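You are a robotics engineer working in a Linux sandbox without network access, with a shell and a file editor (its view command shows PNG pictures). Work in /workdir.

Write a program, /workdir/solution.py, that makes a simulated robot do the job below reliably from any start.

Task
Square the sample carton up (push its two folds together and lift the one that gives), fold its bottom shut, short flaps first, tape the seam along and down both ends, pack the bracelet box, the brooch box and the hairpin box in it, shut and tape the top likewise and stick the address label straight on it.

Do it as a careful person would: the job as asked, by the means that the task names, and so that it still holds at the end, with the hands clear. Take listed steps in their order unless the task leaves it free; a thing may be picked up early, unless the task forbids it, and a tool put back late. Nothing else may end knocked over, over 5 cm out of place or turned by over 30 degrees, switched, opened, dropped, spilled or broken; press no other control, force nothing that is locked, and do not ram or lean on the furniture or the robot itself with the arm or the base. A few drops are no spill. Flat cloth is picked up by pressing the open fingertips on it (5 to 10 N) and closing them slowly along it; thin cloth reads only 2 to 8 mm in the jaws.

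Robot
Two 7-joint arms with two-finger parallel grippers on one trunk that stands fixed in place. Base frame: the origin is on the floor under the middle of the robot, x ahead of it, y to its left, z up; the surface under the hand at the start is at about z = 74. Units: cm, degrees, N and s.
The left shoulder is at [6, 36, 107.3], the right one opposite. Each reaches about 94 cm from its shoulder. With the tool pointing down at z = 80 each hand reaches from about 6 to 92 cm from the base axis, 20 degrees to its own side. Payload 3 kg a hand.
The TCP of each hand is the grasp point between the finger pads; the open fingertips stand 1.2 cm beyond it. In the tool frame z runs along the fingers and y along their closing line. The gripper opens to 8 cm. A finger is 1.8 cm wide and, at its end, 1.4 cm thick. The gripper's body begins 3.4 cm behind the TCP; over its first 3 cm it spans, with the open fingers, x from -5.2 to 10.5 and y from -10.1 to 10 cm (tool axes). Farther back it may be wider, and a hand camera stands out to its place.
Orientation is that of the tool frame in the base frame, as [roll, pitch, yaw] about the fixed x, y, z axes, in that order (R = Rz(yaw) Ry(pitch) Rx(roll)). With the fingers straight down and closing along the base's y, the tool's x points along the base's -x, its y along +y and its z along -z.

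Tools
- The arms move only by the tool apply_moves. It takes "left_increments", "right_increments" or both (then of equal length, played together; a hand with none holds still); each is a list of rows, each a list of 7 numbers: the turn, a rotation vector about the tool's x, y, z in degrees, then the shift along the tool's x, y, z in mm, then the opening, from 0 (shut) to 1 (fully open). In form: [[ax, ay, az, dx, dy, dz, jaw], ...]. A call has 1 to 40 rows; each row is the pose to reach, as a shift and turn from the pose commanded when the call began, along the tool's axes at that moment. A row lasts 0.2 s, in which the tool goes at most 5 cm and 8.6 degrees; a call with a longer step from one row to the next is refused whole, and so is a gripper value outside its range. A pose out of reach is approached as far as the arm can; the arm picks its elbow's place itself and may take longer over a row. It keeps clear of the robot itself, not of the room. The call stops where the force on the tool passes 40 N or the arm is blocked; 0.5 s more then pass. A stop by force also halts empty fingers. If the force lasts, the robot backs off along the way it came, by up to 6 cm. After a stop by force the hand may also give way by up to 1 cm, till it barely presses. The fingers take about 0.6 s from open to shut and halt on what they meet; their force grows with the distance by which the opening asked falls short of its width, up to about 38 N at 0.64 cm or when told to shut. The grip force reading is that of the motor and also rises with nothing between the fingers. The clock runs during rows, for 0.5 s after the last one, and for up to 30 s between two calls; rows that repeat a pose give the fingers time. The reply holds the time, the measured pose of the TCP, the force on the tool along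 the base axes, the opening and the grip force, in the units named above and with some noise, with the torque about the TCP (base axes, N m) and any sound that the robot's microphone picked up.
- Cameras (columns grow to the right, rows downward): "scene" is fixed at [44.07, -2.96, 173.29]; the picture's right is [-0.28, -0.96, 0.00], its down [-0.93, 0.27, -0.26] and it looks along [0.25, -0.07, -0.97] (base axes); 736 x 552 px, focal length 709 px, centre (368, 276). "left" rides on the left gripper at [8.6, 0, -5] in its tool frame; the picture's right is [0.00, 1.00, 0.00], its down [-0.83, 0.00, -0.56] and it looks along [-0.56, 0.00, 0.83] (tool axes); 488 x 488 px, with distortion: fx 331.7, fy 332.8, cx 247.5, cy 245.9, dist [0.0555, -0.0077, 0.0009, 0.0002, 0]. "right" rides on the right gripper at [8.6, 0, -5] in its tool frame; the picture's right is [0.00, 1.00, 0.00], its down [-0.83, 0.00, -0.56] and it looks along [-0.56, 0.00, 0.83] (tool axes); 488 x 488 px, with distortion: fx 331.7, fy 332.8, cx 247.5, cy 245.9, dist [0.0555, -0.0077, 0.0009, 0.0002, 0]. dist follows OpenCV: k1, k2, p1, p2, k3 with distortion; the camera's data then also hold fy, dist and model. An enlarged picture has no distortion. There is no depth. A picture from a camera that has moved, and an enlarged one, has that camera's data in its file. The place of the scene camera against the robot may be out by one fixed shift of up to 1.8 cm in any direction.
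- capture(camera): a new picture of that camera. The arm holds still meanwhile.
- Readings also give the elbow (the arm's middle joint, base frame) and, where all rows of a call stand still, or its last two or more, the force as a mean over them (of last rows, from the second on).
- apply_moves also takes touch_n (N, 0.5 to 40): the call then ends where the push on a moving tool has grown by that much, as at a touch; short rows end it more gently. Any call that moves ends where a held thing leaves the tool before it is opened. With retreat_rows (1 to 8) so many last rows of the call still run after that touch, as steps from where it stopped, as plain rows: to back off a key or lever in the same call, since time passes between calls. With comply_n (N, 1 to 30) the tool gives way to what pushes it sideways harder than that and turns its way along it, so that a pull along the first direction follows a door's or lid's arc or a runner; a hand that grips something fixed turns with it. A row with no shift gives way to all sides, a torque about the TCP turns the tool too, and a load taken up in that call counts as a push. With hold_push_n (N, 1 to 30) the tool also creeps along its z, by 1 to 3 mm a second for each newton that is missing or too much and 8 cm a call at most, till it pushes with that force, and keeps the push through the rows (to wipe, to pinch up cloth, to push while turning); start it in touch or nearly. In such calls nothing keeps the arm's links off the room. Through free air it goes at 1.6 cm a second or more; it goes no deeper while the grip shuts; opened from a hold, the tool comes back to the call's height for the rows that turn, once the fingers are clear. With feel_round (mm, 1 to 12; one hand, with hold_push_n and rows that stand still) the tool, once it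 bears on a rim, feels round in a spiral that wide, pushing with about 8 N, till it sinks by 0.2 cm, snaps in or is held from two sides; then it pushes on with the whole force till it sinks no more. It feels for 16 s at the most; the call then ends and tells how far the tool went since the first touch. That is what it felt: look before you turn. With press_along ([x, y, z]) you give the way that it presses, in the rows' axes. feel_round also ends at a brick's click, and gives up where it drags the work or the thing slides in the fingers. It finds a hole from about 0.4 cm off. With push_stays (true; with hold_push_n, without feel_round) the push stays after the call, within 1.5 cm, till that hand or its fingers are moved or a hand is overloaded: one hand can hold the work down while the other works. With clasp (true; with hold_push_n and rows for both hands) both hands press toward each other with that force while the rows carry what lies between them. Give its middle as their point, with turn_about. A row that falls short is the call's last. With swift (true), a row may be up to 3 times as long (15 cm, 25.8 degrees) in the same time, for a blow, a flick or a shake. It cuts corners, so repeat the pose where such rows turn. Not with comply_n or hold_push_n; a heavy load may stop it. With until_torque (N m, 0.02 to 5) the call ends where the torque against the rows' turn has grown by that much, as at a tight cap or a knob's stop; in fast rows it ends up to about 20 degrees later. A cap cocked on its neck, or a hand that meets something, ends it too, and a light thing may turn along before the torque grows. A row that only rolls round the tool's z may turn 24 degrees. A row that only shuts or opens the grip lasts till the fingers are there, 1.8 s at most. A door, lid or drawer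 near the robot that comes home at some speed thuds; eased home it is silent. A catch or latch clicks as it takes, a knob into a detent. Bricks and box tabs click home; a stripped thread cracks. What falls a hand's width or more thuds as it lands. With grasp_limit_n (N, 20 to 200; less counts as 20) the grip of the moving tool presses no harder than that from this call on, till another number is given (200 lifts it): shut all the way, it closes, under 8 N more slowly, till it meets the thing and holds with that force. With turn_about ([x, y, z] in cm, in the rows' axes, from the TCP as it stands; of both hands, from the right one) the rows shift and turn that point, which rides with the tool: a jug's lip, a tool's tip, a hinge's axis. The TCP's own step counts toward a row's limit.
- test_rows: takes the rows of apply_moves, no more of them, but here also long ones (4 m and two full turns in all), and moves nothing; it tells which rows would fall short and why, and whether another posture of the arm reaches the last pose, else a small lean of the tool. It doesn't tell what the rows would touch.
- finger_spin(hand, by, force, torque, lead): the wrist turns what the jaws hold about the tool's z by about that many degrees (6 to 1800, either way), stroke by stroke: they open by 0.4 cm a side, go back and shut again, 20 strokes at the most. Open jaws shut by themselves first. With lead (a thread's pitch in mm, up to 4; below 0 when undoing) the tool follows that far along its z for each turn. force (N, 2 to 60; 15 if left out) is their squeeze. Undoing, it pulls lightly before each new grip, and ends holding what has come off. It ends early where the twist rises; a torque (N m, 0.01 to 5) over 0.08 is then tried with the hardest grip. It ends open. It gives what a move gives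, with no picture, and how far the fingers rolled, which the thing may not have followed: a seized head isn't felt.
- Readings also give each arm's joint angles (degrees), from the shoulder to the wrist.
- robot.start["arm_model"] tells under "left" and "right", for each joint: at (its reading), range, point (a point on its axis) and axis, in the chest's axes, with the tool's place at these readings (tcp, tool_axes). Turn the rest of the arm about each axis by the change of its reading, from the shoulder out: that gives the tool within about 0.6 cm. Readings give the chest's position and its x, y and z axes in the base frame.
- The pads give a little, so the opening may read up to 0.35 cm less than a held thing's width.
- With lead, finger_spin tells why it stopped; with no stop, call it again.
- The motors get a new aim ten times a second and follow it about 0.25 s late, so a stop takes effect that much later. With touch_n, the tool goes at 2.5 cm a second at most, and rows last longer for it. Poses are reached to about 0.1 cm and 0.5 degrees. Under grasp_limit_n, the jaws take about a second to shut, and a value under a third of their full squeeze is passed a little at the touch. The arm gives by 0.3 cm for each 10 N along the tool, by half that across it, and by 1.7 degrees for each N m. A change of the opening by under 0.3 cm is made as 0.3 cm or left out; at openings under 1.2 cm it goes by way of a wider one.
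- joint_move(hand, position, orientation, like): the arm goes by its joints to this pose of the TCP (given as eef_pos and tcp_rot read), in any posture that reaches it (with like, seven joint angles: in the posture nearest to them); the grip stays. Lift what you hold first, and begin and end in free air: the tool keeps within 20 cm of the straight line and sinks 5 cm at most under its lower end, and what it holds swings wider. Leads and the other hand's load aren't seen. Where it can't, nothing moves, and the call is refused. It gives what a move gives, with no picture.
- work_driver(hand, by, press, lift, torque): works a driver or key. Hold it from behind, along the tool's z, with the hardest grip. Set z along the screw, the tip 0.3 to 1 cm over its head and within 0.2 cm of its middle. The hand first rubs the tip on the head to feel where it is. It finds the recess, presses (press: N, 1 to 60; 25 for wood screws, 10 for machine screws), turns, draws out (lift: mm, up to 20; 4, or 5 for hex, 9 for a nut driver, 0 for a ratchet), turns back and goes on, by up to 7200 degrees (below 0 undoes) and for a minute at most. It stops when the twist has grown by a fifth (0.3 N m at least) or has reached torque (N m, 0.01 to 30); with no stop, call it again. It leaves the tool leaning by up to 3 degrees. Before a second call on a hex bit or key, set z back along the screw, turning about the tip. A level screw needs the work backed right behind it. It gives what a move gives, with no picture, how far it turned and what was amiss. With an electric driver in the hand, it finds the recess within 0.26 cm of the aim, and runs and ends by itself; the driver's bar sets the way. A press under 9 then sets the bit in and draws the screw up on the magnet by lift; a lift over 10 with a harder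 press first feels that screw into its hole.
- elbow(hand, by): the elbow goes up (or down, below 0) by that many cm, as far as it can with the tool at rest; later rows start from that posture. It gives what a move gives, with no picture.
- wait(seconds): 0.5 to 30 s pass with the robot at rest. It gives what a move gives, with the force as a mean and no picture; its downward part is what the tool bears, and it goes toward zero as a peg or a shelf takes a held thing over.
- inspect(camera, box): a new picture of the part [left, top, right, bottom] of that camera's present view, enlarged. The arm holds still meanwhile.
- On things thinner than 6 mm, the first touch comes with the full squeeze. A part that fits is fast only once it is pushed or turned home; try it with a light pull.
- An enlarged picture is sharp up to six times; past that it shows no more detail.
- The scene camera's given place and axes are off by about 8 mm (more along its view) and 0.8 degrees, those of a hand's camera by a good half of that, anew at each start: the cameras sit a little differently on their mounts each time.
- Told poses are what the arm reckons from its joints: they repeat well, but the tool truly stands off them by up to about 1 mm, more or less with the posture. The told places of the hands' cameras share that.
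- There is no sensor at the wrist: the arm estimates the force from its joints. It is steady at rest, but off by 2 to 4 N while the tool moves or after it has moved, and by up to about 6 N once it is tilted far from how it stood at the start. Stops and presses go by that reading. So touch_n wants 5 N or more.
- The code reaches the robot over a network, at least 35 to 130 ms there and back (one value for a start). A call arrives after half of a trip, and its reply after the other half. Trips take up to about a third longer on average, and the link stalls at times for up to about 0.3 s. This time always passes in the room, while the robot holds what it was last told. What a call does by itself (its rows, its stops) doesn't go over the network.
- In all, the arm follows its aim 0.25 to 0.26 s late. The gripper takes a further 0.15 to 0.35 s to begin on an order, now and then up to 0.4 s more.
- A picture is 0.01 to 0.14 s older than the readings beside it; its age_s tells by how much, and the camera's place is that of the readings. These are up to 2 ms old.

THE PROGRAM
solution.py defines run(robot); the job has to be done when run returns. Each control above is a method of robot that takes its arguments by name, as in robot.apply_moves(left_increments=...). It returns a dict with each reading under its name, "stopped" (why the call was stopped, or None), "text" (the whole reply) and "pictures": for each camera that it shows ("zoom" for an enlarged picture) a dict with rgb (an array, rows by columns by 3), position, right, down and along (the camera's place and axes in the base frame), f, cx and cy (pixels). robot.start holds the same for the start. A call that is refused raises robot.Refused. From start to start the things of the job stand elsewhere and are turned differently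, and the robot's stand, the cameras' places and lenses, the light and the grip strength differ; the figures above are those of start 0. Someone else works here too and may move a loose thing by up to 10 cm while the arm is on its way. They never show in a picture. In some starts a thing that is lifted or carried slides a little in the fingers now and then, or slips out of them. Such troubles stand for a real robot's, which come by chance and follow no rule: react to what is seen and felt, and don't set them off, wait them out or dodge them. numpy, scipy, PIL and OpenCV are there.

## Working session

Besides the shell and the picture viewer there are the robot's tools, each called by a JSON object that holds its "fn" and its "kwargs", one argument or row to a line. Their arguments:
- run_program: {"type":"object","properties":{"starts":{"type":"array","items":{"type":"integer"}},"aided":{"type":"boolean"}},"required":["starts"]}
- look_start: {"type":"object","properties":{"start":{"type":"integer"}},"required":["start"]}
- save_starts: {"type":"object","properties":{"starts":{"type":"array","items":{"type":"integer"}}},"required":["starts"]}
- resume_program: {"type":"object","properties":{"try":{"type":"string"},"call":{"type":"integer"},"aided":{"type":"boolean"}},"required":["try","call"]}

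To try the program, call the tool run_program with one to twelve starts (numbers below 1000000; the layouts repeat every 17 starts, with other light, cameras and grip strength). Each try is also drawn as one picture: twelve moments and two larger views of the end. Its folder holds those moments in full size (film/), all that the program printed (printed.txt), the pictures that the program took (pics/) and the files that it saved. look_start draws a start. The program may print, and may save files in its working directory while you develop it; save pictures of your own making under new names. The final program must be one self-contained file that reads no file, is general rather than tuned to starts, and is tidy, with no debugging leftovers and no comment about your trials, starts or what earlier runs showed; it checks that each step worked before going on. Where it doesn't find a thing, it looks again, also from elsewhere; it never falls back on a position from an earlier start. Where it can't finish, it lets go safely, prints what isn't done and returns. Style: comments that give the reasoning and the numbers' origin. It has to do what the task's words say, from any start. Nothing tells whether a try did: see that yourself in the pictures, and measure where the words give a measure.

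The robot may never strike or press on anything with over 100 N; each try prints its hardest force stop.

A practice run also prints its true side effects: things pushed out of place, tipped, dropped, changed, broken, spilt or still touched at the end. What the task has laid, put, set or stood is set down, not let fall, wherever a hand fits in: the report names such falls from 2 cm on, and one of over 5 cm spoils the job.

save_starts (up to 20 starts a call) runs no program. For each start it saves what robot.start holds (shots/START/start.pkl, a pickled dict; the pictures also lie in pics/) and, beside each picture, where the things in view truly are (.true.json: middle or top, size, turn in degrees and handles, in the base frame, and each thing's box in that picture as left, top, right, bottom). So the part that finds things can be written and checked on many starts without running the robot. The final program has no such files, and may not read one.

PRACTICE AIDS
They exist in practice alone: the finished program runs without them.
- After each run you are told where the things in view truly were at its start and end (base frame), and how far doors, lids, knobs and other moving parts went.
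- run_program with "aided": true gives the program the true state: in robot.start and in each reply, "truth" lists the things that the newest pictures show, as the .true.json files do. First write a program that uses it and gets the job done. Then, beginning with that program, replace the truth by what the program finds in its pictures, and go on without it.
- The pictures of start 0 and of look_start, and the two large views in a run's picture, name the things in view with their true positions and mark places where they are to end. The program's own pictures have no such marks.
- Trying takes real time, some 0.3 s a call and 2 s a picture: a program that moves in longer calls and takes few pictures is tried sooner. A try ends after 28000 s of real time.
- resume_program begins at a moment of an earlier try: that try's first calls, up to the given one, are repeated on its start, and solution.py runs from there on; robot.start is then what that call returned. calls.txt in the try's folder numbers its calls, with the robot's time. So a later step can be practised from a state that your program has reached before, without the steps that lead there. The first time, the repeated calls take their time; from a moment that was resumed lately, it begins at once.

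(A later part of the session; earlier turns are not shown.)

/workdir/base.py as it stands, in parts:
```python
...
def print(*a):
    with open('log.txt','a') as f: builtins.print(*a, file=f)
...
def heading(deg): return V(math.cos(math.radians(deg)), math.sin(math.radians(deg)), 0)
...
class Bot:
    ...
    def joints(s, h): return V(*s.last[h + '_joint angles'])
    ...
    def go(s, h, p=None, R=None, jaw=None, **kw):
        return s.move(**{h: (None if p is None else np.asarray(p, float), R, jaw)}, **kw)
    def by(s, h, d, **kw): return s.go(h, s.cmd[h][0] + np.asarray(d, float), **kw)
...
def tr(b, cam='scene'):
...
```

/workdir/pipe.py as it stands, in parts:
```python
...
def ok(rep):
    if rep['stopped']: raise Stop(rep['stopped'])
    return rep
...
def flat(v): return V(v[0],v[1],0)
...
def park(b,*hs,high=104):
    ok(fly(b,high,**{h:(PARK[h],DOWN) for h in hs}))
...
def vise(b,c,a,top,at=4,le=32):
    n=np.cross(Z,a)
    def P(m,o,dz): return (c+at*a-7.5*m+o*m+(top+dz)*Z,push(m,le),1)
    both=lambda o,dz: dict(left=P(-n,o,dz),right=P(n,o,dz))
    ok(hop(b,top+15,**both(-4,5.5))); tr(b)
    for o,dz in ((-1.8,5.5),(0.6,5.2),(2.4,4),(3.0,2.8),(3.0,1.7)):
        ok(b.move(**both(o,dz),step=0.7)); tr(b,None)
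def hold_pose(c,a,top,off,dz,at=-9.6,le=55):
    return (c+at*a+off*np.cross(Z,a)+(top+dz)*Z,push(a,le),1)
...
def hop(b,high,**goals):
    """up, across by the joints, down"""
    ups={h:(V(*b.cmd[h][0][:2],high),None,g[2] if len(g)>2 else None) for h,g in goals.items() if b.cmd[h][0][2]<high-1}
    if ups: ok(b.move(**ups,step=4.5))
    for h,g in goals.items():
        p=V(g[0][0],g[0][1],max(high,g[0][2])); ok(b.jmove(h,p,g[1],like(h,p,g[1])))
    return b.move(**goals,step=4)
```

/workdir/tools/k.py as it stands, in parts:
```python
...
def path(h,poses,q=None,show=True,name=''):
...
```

View /workdir/view/m1.jpg

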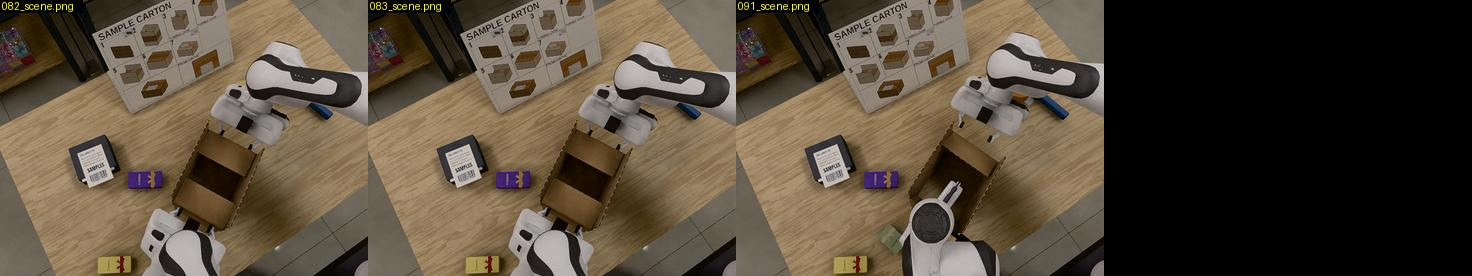

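```bash
cd /workdir; echo ------; cat base.py
```

```text
------
import math, time, builtins
def print(*a):
    with open('log.txt','a') as f: builtins.print(*a, file=f)
import numpy as np
import cv2
from scipy.spatial.transform import Rotation as Rot
np.set_printoptions(precision=2, suppress=True, linewidth=150)
def V(*a): return np.array(a, float)
def unit(v):
    v = np.asarray(v, float); return v / np.linalg.norm(v)
X, Y, Z = np.eye(3)
def rot(axis, deg): return Rot.from_rotvec(unit(axis) * math.radians(deg)).as_matrix()
def frame(z, y):
    z = unit(z); y = unit(np.asarray(y, float) - z * np.dot(y, z))
    return np.column_stack([np.cross(y, z), y, z])
def frame_zx(z, x):
    z = unit(z); x = unit(np.asarray(x, float) - z * np.dot(x, z))
    return np.column_stack([x, np.cross(z, x), z])
DOWN = frame(-Z, Y)
def down(yaw): return rot(Z, yaw) @ DOWN
def rotvec(R): return np.degrees(Rot.from_matrix(R).as_rotvec())
def ang(Ra, Rb): return float(np.linalg.norm(rotvec(Ra.T @ Rb)))
def heading(deg): return V(math.cos(math.radians(deg)), math.sin(math.radians(deg)), 0)
def fmt(v, n=1): return '[' + ' '.join(f'{x:.{n}f}' for x in v) + ']'
HANDS = ('left', 'right')
CAM_AT = V(8.6, 0, -5); CAM_ALONG = unit([-0.56, 0, 0.83])
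class Bot:
    def __init__(s, robot):
        s.r = robot; s.last = robot.start; s.cmd = {}; s.jaw = {}; s.truth = {}; s.n = 0; s.verbose = True
        s.take(robot.start)
        for h in HANDS:
            s.cmd[h] = s.pose(h); s.jaw[h] = min(1, s.last[h + '_gripper_width'] / 8)
    def take(s, rep):
        if 'left_eef_pos' in rep: s.last = rep
        tr = rep.get('truth')
        if tr:
            for t in tr: s.truth[t['name'].replace('sample carton ', '')] = t
            s.seen = [t['name'].replace('sample carton ', '') for t in tr]
        return rep
    def call(s, name, **kw):
        s.n += 1
        return s.take(getattr(s.r, name)(**kw))
    def pose(s, h):
        return V(*s.last[h + '_eef_pos']), Rot.from_euler('xyz', s.last[h + '_tcp_rot'], degrees=True).as_matrix()
    def force(s, h): return V(*s.last[h + '_ft_force'])
    def width(s, h): return s.last[h + '_gripper_width']
    def joints(s, h): return V(*s.last[h + '_joint angles'])
    def status(s, h):
        p, R = s.pose(h)
        return f"{h[0].upper()} {fmt(p)} e{np.linalg.norm(p - s.cmd[h][0]):.1f}/{ang(R, s.cmd[h][1]):.0f} F{fmt(s.force(h),0)} w{s.width(h):.1f}/{s.last[h + '_grip_force']:.0f}"
    def move(s, left=None, right=None, step=3.0, turn=7.0, hold=0, **opts):
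        """Waypoints (p, R, jaw), None = keep; both lists are played together."""
        ways = {h: (w if isinstance(w, list) else [w]) for h, w in (('left', left), ('right', right)) if w is not None}
        n = max(len(w) for w in ways.values())
        at = {h: (*s.cmd[h], s.jaw[h]) for h in ways}
        rows = {h: [] for h in ways}
        for i in range(n):
            to = {}
            for h, w in ways.items():
                g = tuple(w[min(i, len(w) - 1)]) + (None,) * 3
                to[h] = tuple(a if b is None else b for a, b in zip(at[h], g))
            k = max(1, *[math.ceil(max(np.linalg.norm(to[h][0] - at[h][0]) / step, ang(at[h][1], to[h][1]) / turn) - 1e-6) for h in ways])
            for h in ways:
                rv = Rot.from_matrix(at[h][1].T @ to[h][1]).as_rotvec()
                for j in range(1, k + 1):
                    t = j / k
                    rows[h].append((at[h][0] + t * (to[h][0] - at[h][0]), at[h][1] @ Rot.from_rotvec(rv * t).as_matrix(), at[h][2] + t * (to[h][2] - at[h][2])))
            at = to
        for h in ways: rows[h] += [rows[h][-1]] * hold
        total = len(next(iter(rows.values())))
        for a in range(0, total, 40):
            kw = {}
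            for h in ways:
                p0, R0 = s.cmd[h]
                kw[h + '_increments'] = [[*map(float, rotvec(R0.T @ R)), *map(float, 10 * R0.T @ (p - p0)), float(min(1, max(0, j)))] for p, R, j in rows[h][a:a + 40]]
            rep = s.call('apply_moves', **kw, **opts)
            for h in ways:
                p, R, j = rows[h][a:a + 40][-1]
                s.cmd[h] = (p, R); s.jaw[h] = j
            if s.verbose:
                print(f"#{s.n} t{rep['clock']}", *[s.status(h) for h in ways], (rep['stopped'] or '')[11:90], *[l[:150] for l in rep['text'].split('\n') if not l.startswith(('left_', 'right_', 'clock', 'chest', 'left joints', 'right joints','stop'))])
            if rep['stopped'] or 'hold_push_n' in opts or 'comply_n' in opts:
                for h in ways: s.cmd[h] = s.pose(h)
                if rep['stopped']: break
            for h in ways:
                if np.linalg.norm(s.pose(h)[0] - s.cmd[h][0]) > 1.5 or ang(s.pose(h)[1], s.cmd[h][1]) > 6:
                    print('   SHORT', h, s.joints(h)); s.cmd[h] = s.pose(h); rep['stopped'] = 'short'
            if rep['stopped']: break
        return rep
    def go(s, h, p=None, R=None, jaw=None, **kw):
        return s.move(**{h: (None if p is None else np.asarray(p, float), R, jaw)}, **kw)
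    def by(s, h, d, **kw): return s.go(h, s.cmd[h][0] + np.asarray(d, float), **kw)
    def grip(s, h, jaw, **kw):
        s.jaw[h] = jaw
        return s.go(h, jaw=jaw, **kw)
    def jmove(s, h, p, R, like=None):
        kw = {} if like is None else {'like': [float(x) for x in like]}
        rep = s.call('joint_move', hand=h, position=[float(x) for x in p], orientation=[float(x) for x in Rot.from_matrix(R).as_euler('xyz', degrees=True)], **kw)
        s.cmd[h] = (np.asarray(p, float), R)
        if s.verbose: print(f"#{s.n} t{rep['clock']} J", s.status(h), s.joints(h), rep['stopped'] or '')
        if rep['stopped']: s.cmd[h] = s.pose(h)
        return rep
    def cap(s, cam='scene'):
        return s.call('capture', camera=cam)['pictures'][cam]
    def zoom(s, cam, box):
        return s.call('inspect', camera=cam, box=[int(x) for x in box])['pictures']['zoom']
    def zoom_at(s, cam, pic, p, half):
        u, v = project(pic, p); H, W = pic['rgb'].shape[:2]
        hh = half * H / W
        u = min(max(u, half), W - half); v = min(max(v, hh), H - hh)
        return s.zoom(cam, [u - half, v - hh, u + half, v + hh])
def view_pose(target, d, dist, y):
    """Tool pose whose camera looks along d at target from dist; y = picture's right."""
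    C = frame(d, y); Ct = frame(CAM_ALONG, Y)
    R = C @ Ct.T
    return np.asarray(target, float) - unit(d) * dist - R @ CAM_AT, R
def project(pic, P):
    d = np.asarray(P, float) - V(*pic['position'])
    z = d @ V(*pic['along']); x = d @ V(*pic['right']) / z; y = d @ V(*pic['down']) / z
    if pic.get('dist') is not None:
        k1, k2, p1, p2, k3 = pic['dist']; r2 = x * x + y * y; k = 1 + r2 * (k1 + r2 * (k2 + r2 * k3))
        x, y = x * k + 2 * p1 * x * y + p2 * (r2 + 2 * x * x), y * k + p1 * (r2 + 2 * y * y) + 2 * p2 * x * y
    return np.stack([pic['cx'] + pic['f'] * x, pic['cy'] + pic.get('fy', pic['f']) * y], -1)
def ray(pic, uv):
    uv = np.asarray(uv, float)
    x = (uv[..., 0] - pic['cx']) / pic['f']; y = (uv[..., 1] - pic['cy']) / pic.get('fy', pic['f'])
    if pic.get('dist') is not None:
        k1, k2, p1, p2, k3 = pic['dist']; x0, y0 = x, y
        for _ in range(6):
            r2 = x * x + y * y; k = 1 + r2 * (k1 + r2 * (k2 + r2 * k3))
            x, y = (x0 - 2 * p1 * x * y - p2 * (r2 + 2 * x * x)) / k, (y0 - p1 * (r2 + 2 * y * y) - 2 * p2 * x * y) / k
    return x[..., None] * V(*pic['right']) + y[..., None] * V(*pic['down']) + V(*pic['along'])
def on_plane(pic, uv, z, n=Z):
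    r = ray(pic, uv); c = V(*pic['position'])
    return c + r * ((z - c @ n) / (r @ n))[..., None]
def tr(b, cam='scene'):
    if cam: b.cap(cam)
    T = b.truth; out = []
    c = T.get('sample carton')
    if c and 'sample carton' in b.seen: out.append(f"C{c['centre']} y{c['yaw']} t{c['tilt']}")
    if 'inside' in b.seen: out.append(f"in{T['inside'].get('top')} {T['inside'].get('yaw')}")
    for n in sorted(b.seen):
        if 'now' in T[n]: out.append(''.join(w[0] for w in n.split()[:2]) + f"={T[n]['now']:.0f}")
    print('   T', *out)
def lean(d, a): return unit(np.asarray(d) * math.sin(math.radians(a)) - Z * math.cos(math.radians(a)))
def hinge(b, name):
    """truth: hinge point, axis, inward normal (upright flaps only)."""
    f = b.truth[name]; a = unit(V(*f['axis']) * [1, 1, 0])
    m = np.cross(a, Z); P = V(*f['pivot'])
    return P, a, m, f['now']
ROLLER=V(23.2,-3.2,0)
def grip_T(s,gu=3.5,gw=0.45):
    zt=V(math.sin(math.radians(s)),0,-math.cos(math.radians(s))); xt=V(math.cos(math.radians(s)),0,math.sin(math.radians(s)))
    return V(gu,0,gw), frame_zx(zt,xt)
def gun_pose(roller,t,L,grip):
    w=np.cross(Z,t); G=rot(w,L)@np.column_stack([-Z,-t,w])
    return roller+G@(grip[0]-ROLLER), G@grip[1]
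```

```bash
cd /workdir; cat pipe.py; echo ------; cat solution.py; echo -----; cat kin.py; cat tools/k.py; cat tools/log.sh; cat tools/sheet.py
```

```text
from base import *
TABLE=74.0
def split(h,R):
    """tilt (rotation vector) and yaw of a tool frame, yaw unwrapped into the wrist's range"""
    z=R[:,2]; ax=np.cross(-Z,z); s=np.linalg.norm(ax)
    tilt=ax/s*math.atan2(s,-z[2]) if s>1e-9 else np.zeros(3)
    x=Rot.from_rotvec(-tilt).as_matrix()@R[:,0]
    yaw=math.degrees(math.atan2(-x[1],-x[0]))
    lo=-265 if h=='left' else -95
    return tilt,(yaw-lo)%360+lo
def arcs(h,p0,R0,p1,R1):
    (t0,y0),(t1,y1)=split(h,R0),split(h,R1)
    n=max(1,math.ceil((abs(y1-y0)+math.degrees(np.linalg.norm(t1-t0)))/30))
    return [(p0+(p1-p0)*k/n,Rot.from_rotvec(t0+(t1-t0)*k/n).as_matrix()@down(y0+(y1-y0)*k/n)) for k in range(1,n+1)]
def fly(b,high,**goals):
    ways={}
    for h,(p,R,*j) in goals.items():
        p0,R0=b.cmd[h]; p=np.asarray(p,float)
        a=V(p0[0],p0[1],max(p0[2],high)); e=V(p[0],p[1],max(p[2],high))
        mid=arcs(h,a,R0,e,R)
        ways[h]=[(a,R0),mid,(p,R),j[0] if j else None]
    n=max(len(w[1]) for w in ways.values())
    out={h:[w[0]]+[(*q,w[3]) for q in w[1]+[w[1][-1]]*(n-len(w[1]))]+[w[2]] for h,w in ways.items()}
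    return b.move(**out,step=4.5,turn=8)
class Stop(Exception): pass
def ok(rep):
    if rep['stopped']: raise Stop(rep['stopped'])
    return rep
def hd(v): return math.degrees(math.atan2(v[1],v[0]))
def flat(v): return V(v[0],v[1],0)
PARK={'left':V(45,30,104),'right':V(45,-45,104)}
def park(b,*hs,high=104):
    ok(fly(b,high,**{h:(PARK[h],DOWN) for h in hs}))
def home(b,h):
    b.jmove(h,PARK[h],DOWN,like=[0,0,0,135,0,50,0])
def see_flat(b):
    tr(b); c=b.truth['sample carton']; h=heading(c['yaw'])
    return flat(c['centre'])+7.5*h,h
FLAT=V(57,-18,0)
def drag(b):
    for k in range(3):
        F,h=see_flat(b)
        if np.linalg.norm(F-FLAT)<2 and abs(hd(h)+90)<5: return F,h
        ok(fly(b,84,right=(F+3*h+78*Z,down(hd(h)+90),1)))
        b.by('right',-3*Z,touch_n=6,step=0.5)
        z=b.cmd['right'][0][2]-0.25
        b.go('right',V(*b.cmd['right'][0][:2],z))
        ok(b.go('right',FLAT-3*Y+z*Z,down(0),step=1,turn=2))
        park(b,'right',high=84)
    return see_flat(b)
def squeeze(b,F,h):
    e=np.cross(Z,h); R=frame(-Z,e)
    Rl=R if R[:,0]@h<0 else frame(-Z,-e)
    ok(fly(b,90,left=(F-21.3*h+79*Z,Rl,0.6),right=(F+21.3*h+80*Z,Rl,0.6)))
    ok(b.move(left=(F-21.3*h+75.25*Z,),right=(F+21.3*h+76*Z,),step=1))
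    b.move(left=(F-18*h+75.25*Z,),right=(F+18*h+76*Z,),step=0.3,touch_n=8)
    mid=flat(b.pose('left')[0]+b.pose('right')[0])/2
    L=mid-18.5*h+TABLE*Z
    def right(th,sq,dz):
        t=math.radians(th); return (L+22*h+0.36*Z+15*(math.cos(t)*h+math.sin(t)*Z)+(0.8-sq+0.36*math.sin(t))*h+dz*Z,Rl)
    def left(th,sq,al):
        R=rot(np.cross(h,Z),al)@Rl; a=math.radians(al)
        return (L-(0.36*math.sin(math.radians(th))+0.8*math.cos(a)+0.9*math.sin(a)-sq)*h+(0.05+1.2*math.cos(a)+0.6*math.sin(a))*Z,R)
    tab=((2,.8,0,1.12),(6,.8,0,1.12),(14,.8,0,1.1),(22,.4,0,1.0),(35,0.25,5,0.7),(45,0.25,12,0.5),(55,0.25,20,0.3),(68,0.25,21,0.3))
    ok(b.move(right=right(2,.8,1.12),left=left(2,.8,0),step=0.3,hold=2))
    ok(b.move(right=[right(th,sq,dz) for th,sq,al,dz in tab[1:]],left=[left(th,sq,al) for th,sq,al,dz in tab[1:]],step=0.6,turn=2,hold=2)); tr(b,None)
    ok(b.move(right=[right(th,-0.3,1.0) for th in (55,45,35,25)]+[right(20,-2,1.0)],step=0.7))
    ok(b.move(left=(b.cmd['left'][0]-2*h+10*Z,),right=(b.cmd['right'][0]+10*Z,)))
    return L,h
C=V(55,-10,0); AX=heading(-60); NX=np.cross(Z,AX)
def stand(b,L,h):
    e=np.cross(Z,h); ax=np.cross(e,Z)
    park(b,'right',high=95); tr(b)
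    R0=down(hd(h)); tilt=lambda a: rot(ax,a)@R0
    edge=flat(L)+19*h-12.3*e
    ok(fly(b,95,left=(edge-2*e+80.4*Z,tilt(45),1)))
    ok(b.go('left',edge+3.3*e+80.4*Z,step=1)); tr(b,None)
    ok(b.move(left=[(edge+3.3*e+84*Z,tilt(55),0.5),(edge+3.0*e+87*Z,tilt(60),0.2)],step=1,turn=3)); tr(b,None)
    b.grip('left',0,hold=3); tr(b); b.cap('left')
    goal=C+7.68*NX-6*AX
    ok(b.move(left=[(edge+8*e+97*Z,tilt(30)),(goal+101*Z,down(hd(AX)))],step=2,turn=4)); tr(b,None)
    b.go('left',goal+94*Z,touch_n=5,step=0.5); tr(b,None); print(b.truth['back bottom flap'],b.truth['back wall'])
    b.grip('left',0.25,hold=2); ok(b.by('left',7*Z)); park(b,'left'); tr(b); print(b.truth['back bottom flap'],b.truth['back wall'])
def push(m,le): return frame_zx(lean(m,le),-Z)
def square(b,c,a,th0):
    n=np.cross(Z,a); G=c+7.68*n+2*a
    R=frame_zx(lean(-a,25),Z)
    ok(fly(b,104,right=(G+102*Z+2*a,R,0.3))); ok(b.go('right',G+97.0*Z,step=1)); b.grip('right',0,hold=3); tr(b,None)
    H=c+7.5*n-11*a
    def wall(th,out=0):
        t=math.radians(th); d=-a*math.cos(t)-n*math.sin(t); m=a*math.sin(t)-n*math.cos(t)
        return (H+7.2*d-(1.8+out)*m+89*Z,push(m,60),1)
    ok(fly(b,106,left=wall(th0,3.5)))
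    ok(b.move(left=[wall(th) for th in np.linspace(th0,70,5)],step=1,turn=3)); tr(b,None)
    ok(b.move(left=[wall(th) for th in (80,90,100,108)],step=1,turn=3)); tr(b,None)
    ok(b.move(left=[wall(th) for th in (100,90)],step=1,turn=3)); tr(b)
def short(b,hand,c,m,top,side=0*X):
    P=c-11*m+top*Z+side
    for o,dz,le in ((-1.8,-0.5,62),(-1.8,4,65),(0.8,3.6,65),(2.0,2.0,65),(2.0,0.6,55),(2.0,0.2,52),(1.8,-0.3,48)):
        ok(b.go(hand,P+o*m+dz*Z,push(m,le),1,step=0.7,turn=3)); tr(b,None)
def fence(b,hand,c,m,top):
    P=c-11*m+top*Z
    ok(b.move(**{hand:[(P+1.5*m+3.5*Z,push(m,50)),(P-3*m+3*Z,),(P-3*m-2*Z,),(P-1.8*m-2*Z,)]},step=1.5)); tr(b,None)
def crease_pose(c,m,n,top,inner,dz,gap=None,skew=12):
    """inner: how far in from the wall the inner finger's face stands"""
    gap=gap or min(8,2*inner+0.6)
    x=rot(Z,skew if np.cross(-n,-m)[2]>0 else -skew)@(-n)
    return (c-11*m+(inner-gap/2)*m+(top+dz)*Z,frame_zx(lean(m,8),x),gap/8)
def crease(b,hand,c,m,n,top,gap=1.6):
    P=lambda inner,dz,g: crease_pose(c,m,n,top,inner,dz,g)
    ok(hop(b,top+15,**{hand:P(3.0,6,6)}))
    ok(b.move(**{hand:[P(3.0,1,5),P(2.4,-1,3.4),P(2.0,-2.2,3.0)]},step=0.7,hold=2)); tr(b,None)
    ok(b.move(**{hand:P(gap-0.5,-2.2,gap)},step=0.3,hold=4)); tr(b,None)
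    ok(b.move(**{hand:[P(2.4,-2,3.6),P(2.6,2,4),P(1,8,4)]},step=0.7)); tr(b)
def vise(b,c,a,top,at=4,le=32):
    n=np.cross(Z,a)
    def P(m,o,dz): return (c+at*a-7.5*m+o*m+(top+dz)*Z,push(m,le),1)
    both=lambda o,dz: dict(left=P(-n,o,dz),right=P(n,o,dz))
    ok(hop(b,top+15,**both(-4,5.5))); tr(b)
    for o,dz in ((-1.8,5.5),(0.6,5.2),(2.4,4),(3.0,2.8),(3.0,1.7)):
        ok(b.move(**both(o,dz),step=0.7)); tr(b,None)
def hold_pose(c,a,top,off,dz,at=-9.6,le=55):
    return (c+at*a+off*np.cross(Z,a)+(top+dz)*Z,push(a,le),1)
def like(h,p,R):
    s=1 if h=='left' else -1
    az=hd(p-V(6,36*s,0)); yaw=split(h,R)[1]
    return [-s*az,15,0,120,0,50,s*(yaw-az)]
def hop(b,high,**goals):
    """up, across by the joints, down"""
    ups={h:(V(*b.cmd[h][0][:2],high),None,g[2] if len(g)>2 else None) for h,g in goals.items() if b.cmd[h][0][2]<high-1}
    if ups: ok(b.move(**ups,step=4.5))
    for h,g in goals.items():
        p=V(g[0][0],g[0][1],max(high,g[0][2])); ok(b.jmove(h,p,g[1],like(h,p,g[1])))
    return b.move(**goals,step=4)
------
import sys; sys.path.insert(0,'/workdir')
from pipe import *
def run(robot):
    b = Bot(robot)
    def where():
        tr(b); a=heading(b.truth['sample carton']['yaw']); return flat(b.truth['inside']['top']),a,np.cross(Z,a)
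    try:
        c,a,n=where()
        ok(b.move(left=(b.cmd['left'][0]-3*a,),right=(b.cmd['right'][0]+3*a,)))
        crease(b,'left',c,a,n,91.2)
        crease(b,'right',c,-a,n,91.2)
        c,a,n=where()
        vise(b,c,a,91.2); tr(b); print(b.joints('left'),b.joints('right'))
        b.by('left',5*Z+3*n); tr(b,None)
        ok(hop(b,106,left=hold_pose(c,a,91.2,4,6.5,-14))); tr(b)
        for off,dz in ((4,6.5),(1.5,5.5),(0,4),(0,1.7)):
            ok(b.go('left',*hold_pose(c,a,91.2,off,dz),step=0.7)); tr(b,None)
        b.by('right',6*Z-3*n); park(b,'right'); tr(b)
    except Stop as e: print('STOP',e); tr(b)
-----
from base import *
def skew_rot(a, t):
    K = np.array([[0, -a[2], a[1]], [a[2], 0, -a[0]], [-a[1], a[0], 0]])
    return np.eye(3) + math.sin(t) * K + (1 - math.cos(t)) * K @ K
class Arm:
    def __init__(s, start, h):
        m = start['arm_model'][h]; c = V(*start['chest position']); A = np.array(start['chest axes']).T
        s.q0 = V(*m['at']); s.lo, s.hi = np.array(m['range']).T
        s.pt = np.array(m['point']) @ A.T + c; s.ax = np.array([unit(a) for a in m['axis']]) @ A.T
        s.tcp = A @ V(*m['tcp']) + c; s.R = Rot.from_matrix(A @ np.array(m['tool_axes']).T).as_matrix()
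    def fk(s, q):
        R = np.eye(3); t = np.zeros(3); pts = np.empty((7, 3)); axs = np.empty((7, 3))
        for i in range(7):
            pts[i] = R @ s.pt[i] + t; axs[i] = R @ s.ax[i]
            R = R @ skew_rot(s.ax[i], math.radians(q[i] - s.q0[i])); t = pts[i] - R @ s.pt[i]
        return R @ s.tcp + t, R @ s.R, pts, axs
    def ik(s, p, R, q, iters=60, rest=None):
        q = np.array(q, float); mid = (s.lo + s.hi) / 2; half = (s.hi - s.lo) / 2
        for k in range(iters):
            pc, Rc, pts, axs = s.fk(q)
            e = np.r_[p - pc, 20 * Rot.from_matrix(R @ Rc.T).as_rotvec()]
            J = np.vstack([np.cross(axs, pc - pts).T, 20 * axs.T])
            Jp = J.T @ np.linalg.inv(J @ J.T + 2 * np.eye(6))
            u = (q - mid) / half; g = -0.15 * u ** 7 if rest is None else np.radians(rest - q) * 0.2 - 0.3 * u ** 9
            dq = Jp @ e + (np.eye(7) - np.linalg.pinv(J) @ J) @ g
            dq *= min(1, 0.3 / (np.abs(dq).max() + 1e-9))
            q = np.clip(q + np.degrees(dq), s.lo, s.hi)
            if np.linalg.norm(e) < 0.02 and np.abs(dq).max() < 2e-3: break
        pc, Rc, pts, _ = s.fk(q)
        return q, np.linalg.norm(p - pc) + ang(R, Rc) / 3
    def margin(s, q): return float(np.minimum(q - s.lo, s.hi - q).min())
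import sys,pickle; sys.path.insert(0,'/workdir')
from kin import *
from builtins import print
START=pickle.load(open('/workdir/shots/0/start.pkl','rb'))
A={h:Arm(START,h) for h in HANDS}
HOME={'left':V(10,0,0,125,0,55,10),'right':V(10,0,0,125,0,55,10)}
def path(h,poses,q=None,show=True,name=''):
    a=A[h]; q=HOME[h] if q is None else q
    p0,R0,_,_=a.fk(q); out=[]
    for p,R in poses:
        n=max(1,int(max(np.linalg.norm(p-p0)/5,ang(R,R0)/10))+1); rv=Rot.from_matrix(R0.T@R).as_rotvec(); worst=0
        for i in range(1,n+1):
            q,e=a.ik(p0+(p-p0)*i/n,R0@Rot.from_rotvec(rv*i/n).as_matrix(),q,iters=8 if i<n else 40); 
        pts=a.fk(q)[2]
        if show: print(name,h[0],fmt(p,0),'err%.1f'%e,'q',fmt(q,0),'m%.0f'%a.margin(q),'elbow',fmt(pts[3],0),'wrist',fmt(pts[5],0))
        p0,R0=p,R; out.append((q,e))
    return out
def lean(d,a): return unit(d*math.sin(math.radians(a))-Z*math.cos(math.radians(a)))
#!/bin/bash
r=$(ls -d /workdir/runs/* | sort -V | tail -1); cut -c1-${2:-260} $r/log.txt | tail -${1:-60}
import sys,glob,os; sys.path.insert(0,'/workdir/tools')
from montage import montage
# sheet.py [run] cols scale pattern... : montage of the pictures of a run (default newest)
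a=sys.argv[1:]
runs=sorted(glob.glob('/workdir/runs/*'),key=lambda r:int(os.path.basename(r).split('_')[0]))
run=runs[-1] if a[0]=='-' else [r for r in runs if int(os.path.basename(r).split('_')[0])==int(a[0])][-1]
fs=[f for f in sorted(glob.glob(run+'/pics/*.png')) if '000_' not in f]
if len(a)>3 and a[3]=='film': fs=sorted(glob.glob(run+'/film/*.png'))
elif len(a)>3 and a[3]!='all': fs=[f for f in fs if any(k in os.path.basename(f) for k in a[3].split(','))]
if len(a)>4: fs=eval('fs['+a[4]+']')
print(run,len(fs)); montage(fs,'/workdir/view/m1.jpg',int(a[1]),float(a[2]),[os.path.basename(f) for f in fs])
```

```bash
cd /workdir; cat runs/033*/solution.py; cut -c1-220 runs/033*/log.txt; tail -25 runs/033*/calls.txt | cut -c1-120
```

```text
import sys; sys.path.insert(0,'/workdir')
from pipe import *
def run(robot):
    b = Bot(robot)
    try:
        tr(b); a=heading(b.truth['sample carton']['yaw']); n=np.cross(Z,a); c=flat(b.truth['inside']['top'])
        ok(b.move(left=(b.cmd['left'][0]-3*a,),right=(b.cmd['right'][0]+3*a,)))
        both=lambda inner,dz,gap=None,skew=12: dict(left=crease_pose(c,a,n,91.2,inner,dz,gap,skew),right=crease_pose(c,-a,n,91.2,inner,dz,gap,skew))
        ok(fly(b,100,**both(2.4,6,8))); tr(b)
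        for seq in ([(2.4,-2,8)],[(2.4,-2,8),(1.3,-2,None)],[(2.4,-2,8),(1.3,-2,None),(0.6,-2,None)]):
            for s in seq: ok(b.move(**both(*s),step=1,hold=3)); tr(b,None)
            ok(b.move(**both(2.6,-2,8),step=1,hold=3))
            ok(b.move(**both(2.6,5,8),step=1,hold=3)); tr(b)
    except Stop as e: print('STOP',e); tr(b)
   T C[48.9, -13.6, 86.4] y-58.0 t90 in[55.3, -9.4, 90.6] -58.0 bb=-1 bw=93 fb=-1 ft=0 lb=60 lt=-0 lw=87 rb=85 rt=0 rw=87
#2 t119.4 L [47.2 3.8 89.1] e0.1/0 F[-1 -1 4] w8.0/0 R [63.3 -23.4 89.2] e0.1/1 F[2 0 -2] w8.0/0 
#3 t124.2 L [48.7 1.3 97.2] e0.1/0 F[-0 -0 2] w8.0/0 R [62.0 -20.0 97.2] e0.1/0 F[0 0 0] w8.0/0 
   T C[48.9, -13.6, 86.4] y-58.0 t90 in[55.3, -9.4, 90.6] -58.0 bb=-1 bt=1 bw=93 fb=-1 ft=0 lb=60 lt=-0 lw=87 rb=85 rt=0
#5 t127.1 L [48.7 1.1 89.4] e0.2/1 F[0 -2 6] w8.0/0 R [62.0 -20.0 89.3] e0.2/0 F[-0 2 5] w8.0/0 
   T C[48.8, -13.4, 86.4] y-57.0 t90 in[55.2, -9.3, 90.6] -57.0 bb=-1 bt=1 bw=93 fb=-1 ft=1 lb=132 lt=-0 lw=87 rb=131 rt=0
#6 t128.4 L [48.8 1.0 89.3] e0.2/1 F[-0 -0 4] w8.0/0 R [61.8 -19.8 89.3] e0.2/1 F[1 0 3] w8.0/0 
#7 t131.0 L [48.8 1.1 96.2] e0.0/0 F[-1 -1 0] w8.0/0 R [61.9 -19.9 96.2] e0.1/0 F[1 1 -2] w8.0/0 
   T C[48.7, -13.3, 86.4] y-58.0 t90 in[55.1, -9.2, 90.6] -58.0 bb=-1 bt=1 bw=93 fb=-1 lb=73 lt=-0 lw=87 rb=92 rt=0 rw=87
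#9 t133.8 L [48.6 1.2 89.4] e0.2/1 F[0 -2 6] w8.0/0 R [62.0 -19.9 89.4] e0.2/1 F[1 2 4] w8.0/0 
   T C[48.7, -13.2, 86.4] y-58.0 t90 in[55.2, -9.1, 90.6] -58.0 bb=-1 bt=1 bw=93 fb=-1 lb=131 lt=-0 lw=87 rb=133 rt=0 rw=87
#10 t135.4 L [49.4 0.0 89.4] e0.2/0 F[2 -3 6] w3.3/2 R [61.1 -18.8 89.2] e0.3/1 F[-2 4 -1] w3.3/2 
   T C[48.8, -12.7, 86.4] y-58.0 t90 in[55.2, -8.6, 90.6] -58.0 bb=-1 bw=94 fb=-1 ft=-0 lb=144 lt=-0 lw=86 rb=154 rt=0 rw=86
#11 t136.9 L [48.7 1.1 89.2] e0.0/0 F[0 -2 2] w8.0/0 R [61.9 -19.8 89.2] e0.1/0 F[-1 1 0] w8.0/1 
#12 t139.5 L [48.8 1.1 96.2] e0.1/0 F[1 1 1] w8.0/0 R [61.9 -19.9 96.1] e0.1/0 F[1 0 -0] w8.0/0 
   T C[48.7, -13.2, 86.4] y-58.0 t90 in[55.3, -9.1, 90.6] -58.0 bb=-1 bt=1 bw=93 fb=-1 lb=105 lt=-0 lw=87 rb=105 rt=0 rw=87
#14 t142.3 L [48.6 1.2 89.4] e0.2/1 F[-0 -2 5] w8.0/1 R [61.9 -20.0 89.3] e0.1/0 F[0 2 2] w8.0/1 
   T C[48.7, -13.2, 86.4] y-58.0 t90 in[55.2, -9.1, 90.6] -58.0 bb=-1 bt=1 bw=93 fb=-1 lb=132 lt=-0 lw=87 rb=134 rt=0 rw=87
#15 t143.9 L [49.3 0.1 89.2] e0.1/0 F[2 -2 1] w3.2/2 R [61.2 -18.8 89.1] e0.2/1 F[-1 4 1] w3.2/2 
   T C[49.0, -12.8, 86.4] y-58.0 t90 in[55.5, -8.8, 90.6] -58.0 bb=-1 bw=95 fb=-1 ft=0 lb=153 lt=-0 lw=85 rb=150 rt=0 rw=85
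#16 t145.6 L [49.3 0.1 89.2] e0.1/0 F[1 -2 1] w1.9/1 R [61.2 -18.8 89.1] e0.2/0 F[-1 3 -1] w1.9/3 
   T C[48.9, -12.3, 86.4] y-58.0 t90 in[55.4, -8.2, 90.6] -58.0 bb=-1 bw=99 fb=-1 ft=0 lb=164 lt=-0 lw=81 rb=165 rt=0 rw=81
#17 t147.7 L [48.7 1.0 89.2] e0.1/0 F[0 -0 1] w8.0/0 R [61.9 -19.9 89.1] e0.1/1 F[-0 1 -0] w8.0/0 
#18 t150.2 L [48.8 1.1 96.2] e0.1/0 F[-1 0 -1] w8.0/0 R [61.9 -19.8 96.2] e0.1/1 F[1 -0 -2] w8.0/0 
   T C[49.1, -14.2, 86.4] y-54.0 t90 in[55.3, -9.7, 90.6] -54.0 bb=-1 bt=1 bw=99 fb=-1 lb=164 lt=-0 lw=81 rb=164 rt=0 rw=81
55 112.5 s apply_moves
56 113.8 s apply_moves
57 114.6 s apply_moves
58 115.5 s apply_moves
59 118.5 s apply_moves
60 118.6 s capture
61 118.6 s capture
62 119.4 s apply_moves
63 124.2 s apply_moves
64 124.3 s capture
65 127.1 s apply_moves
66 128.4 s apply_moves
67 131.0 s apply_moves
68 131.0 s capture
69 133.8 s apply_moves
70 135.4 s apply_moves
71 136.9 s apply_moves
72 139.5 s apply_moves
73 139.5 s capture
74 142.3 s apply_moves
75 143.9 s apply_moves
76 145.6 s apply_moves
77 147.7 s apply_moves
78 150.2 s apply_moves
79 150.3 s capture
```

```bash
cd /workdir
cat > solution.py <<'E'
import sys; sys.path.insert(0,'/workdir')
from pipe import *
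def run(robot):
    b = Bot(robot)
    def where():
        tr(b); a=heading(b.truth['sample carton']['yaw']); return flat(b.truth['inside']['top']),a,np.cross(Z,a)
    try:
        c,a,n=where()
        vise(b,c,a,91.2); tr(b); print(b.joints('left'),b.joints('right'))
        b.by('left',5*Z+3*n); tr(b,None)
        ok(hop(b,106,left=hold_pose(c,a,91.2,4,6.5,-14))); tr(b)
        for off,dz in ((4,6.5),(1.5,5.5),(0,4),(0,1.7)):
            ok(b.go('left',*hold_pose(c,a,91.2,off,dz),step=0.7)); tr(b,None)
        b.by('right',6*Z-3*n); park(b,'right'); tr(b)
    except Stop as e: print('STOP',e); tr(b)
E
```

```text
(no output)
```

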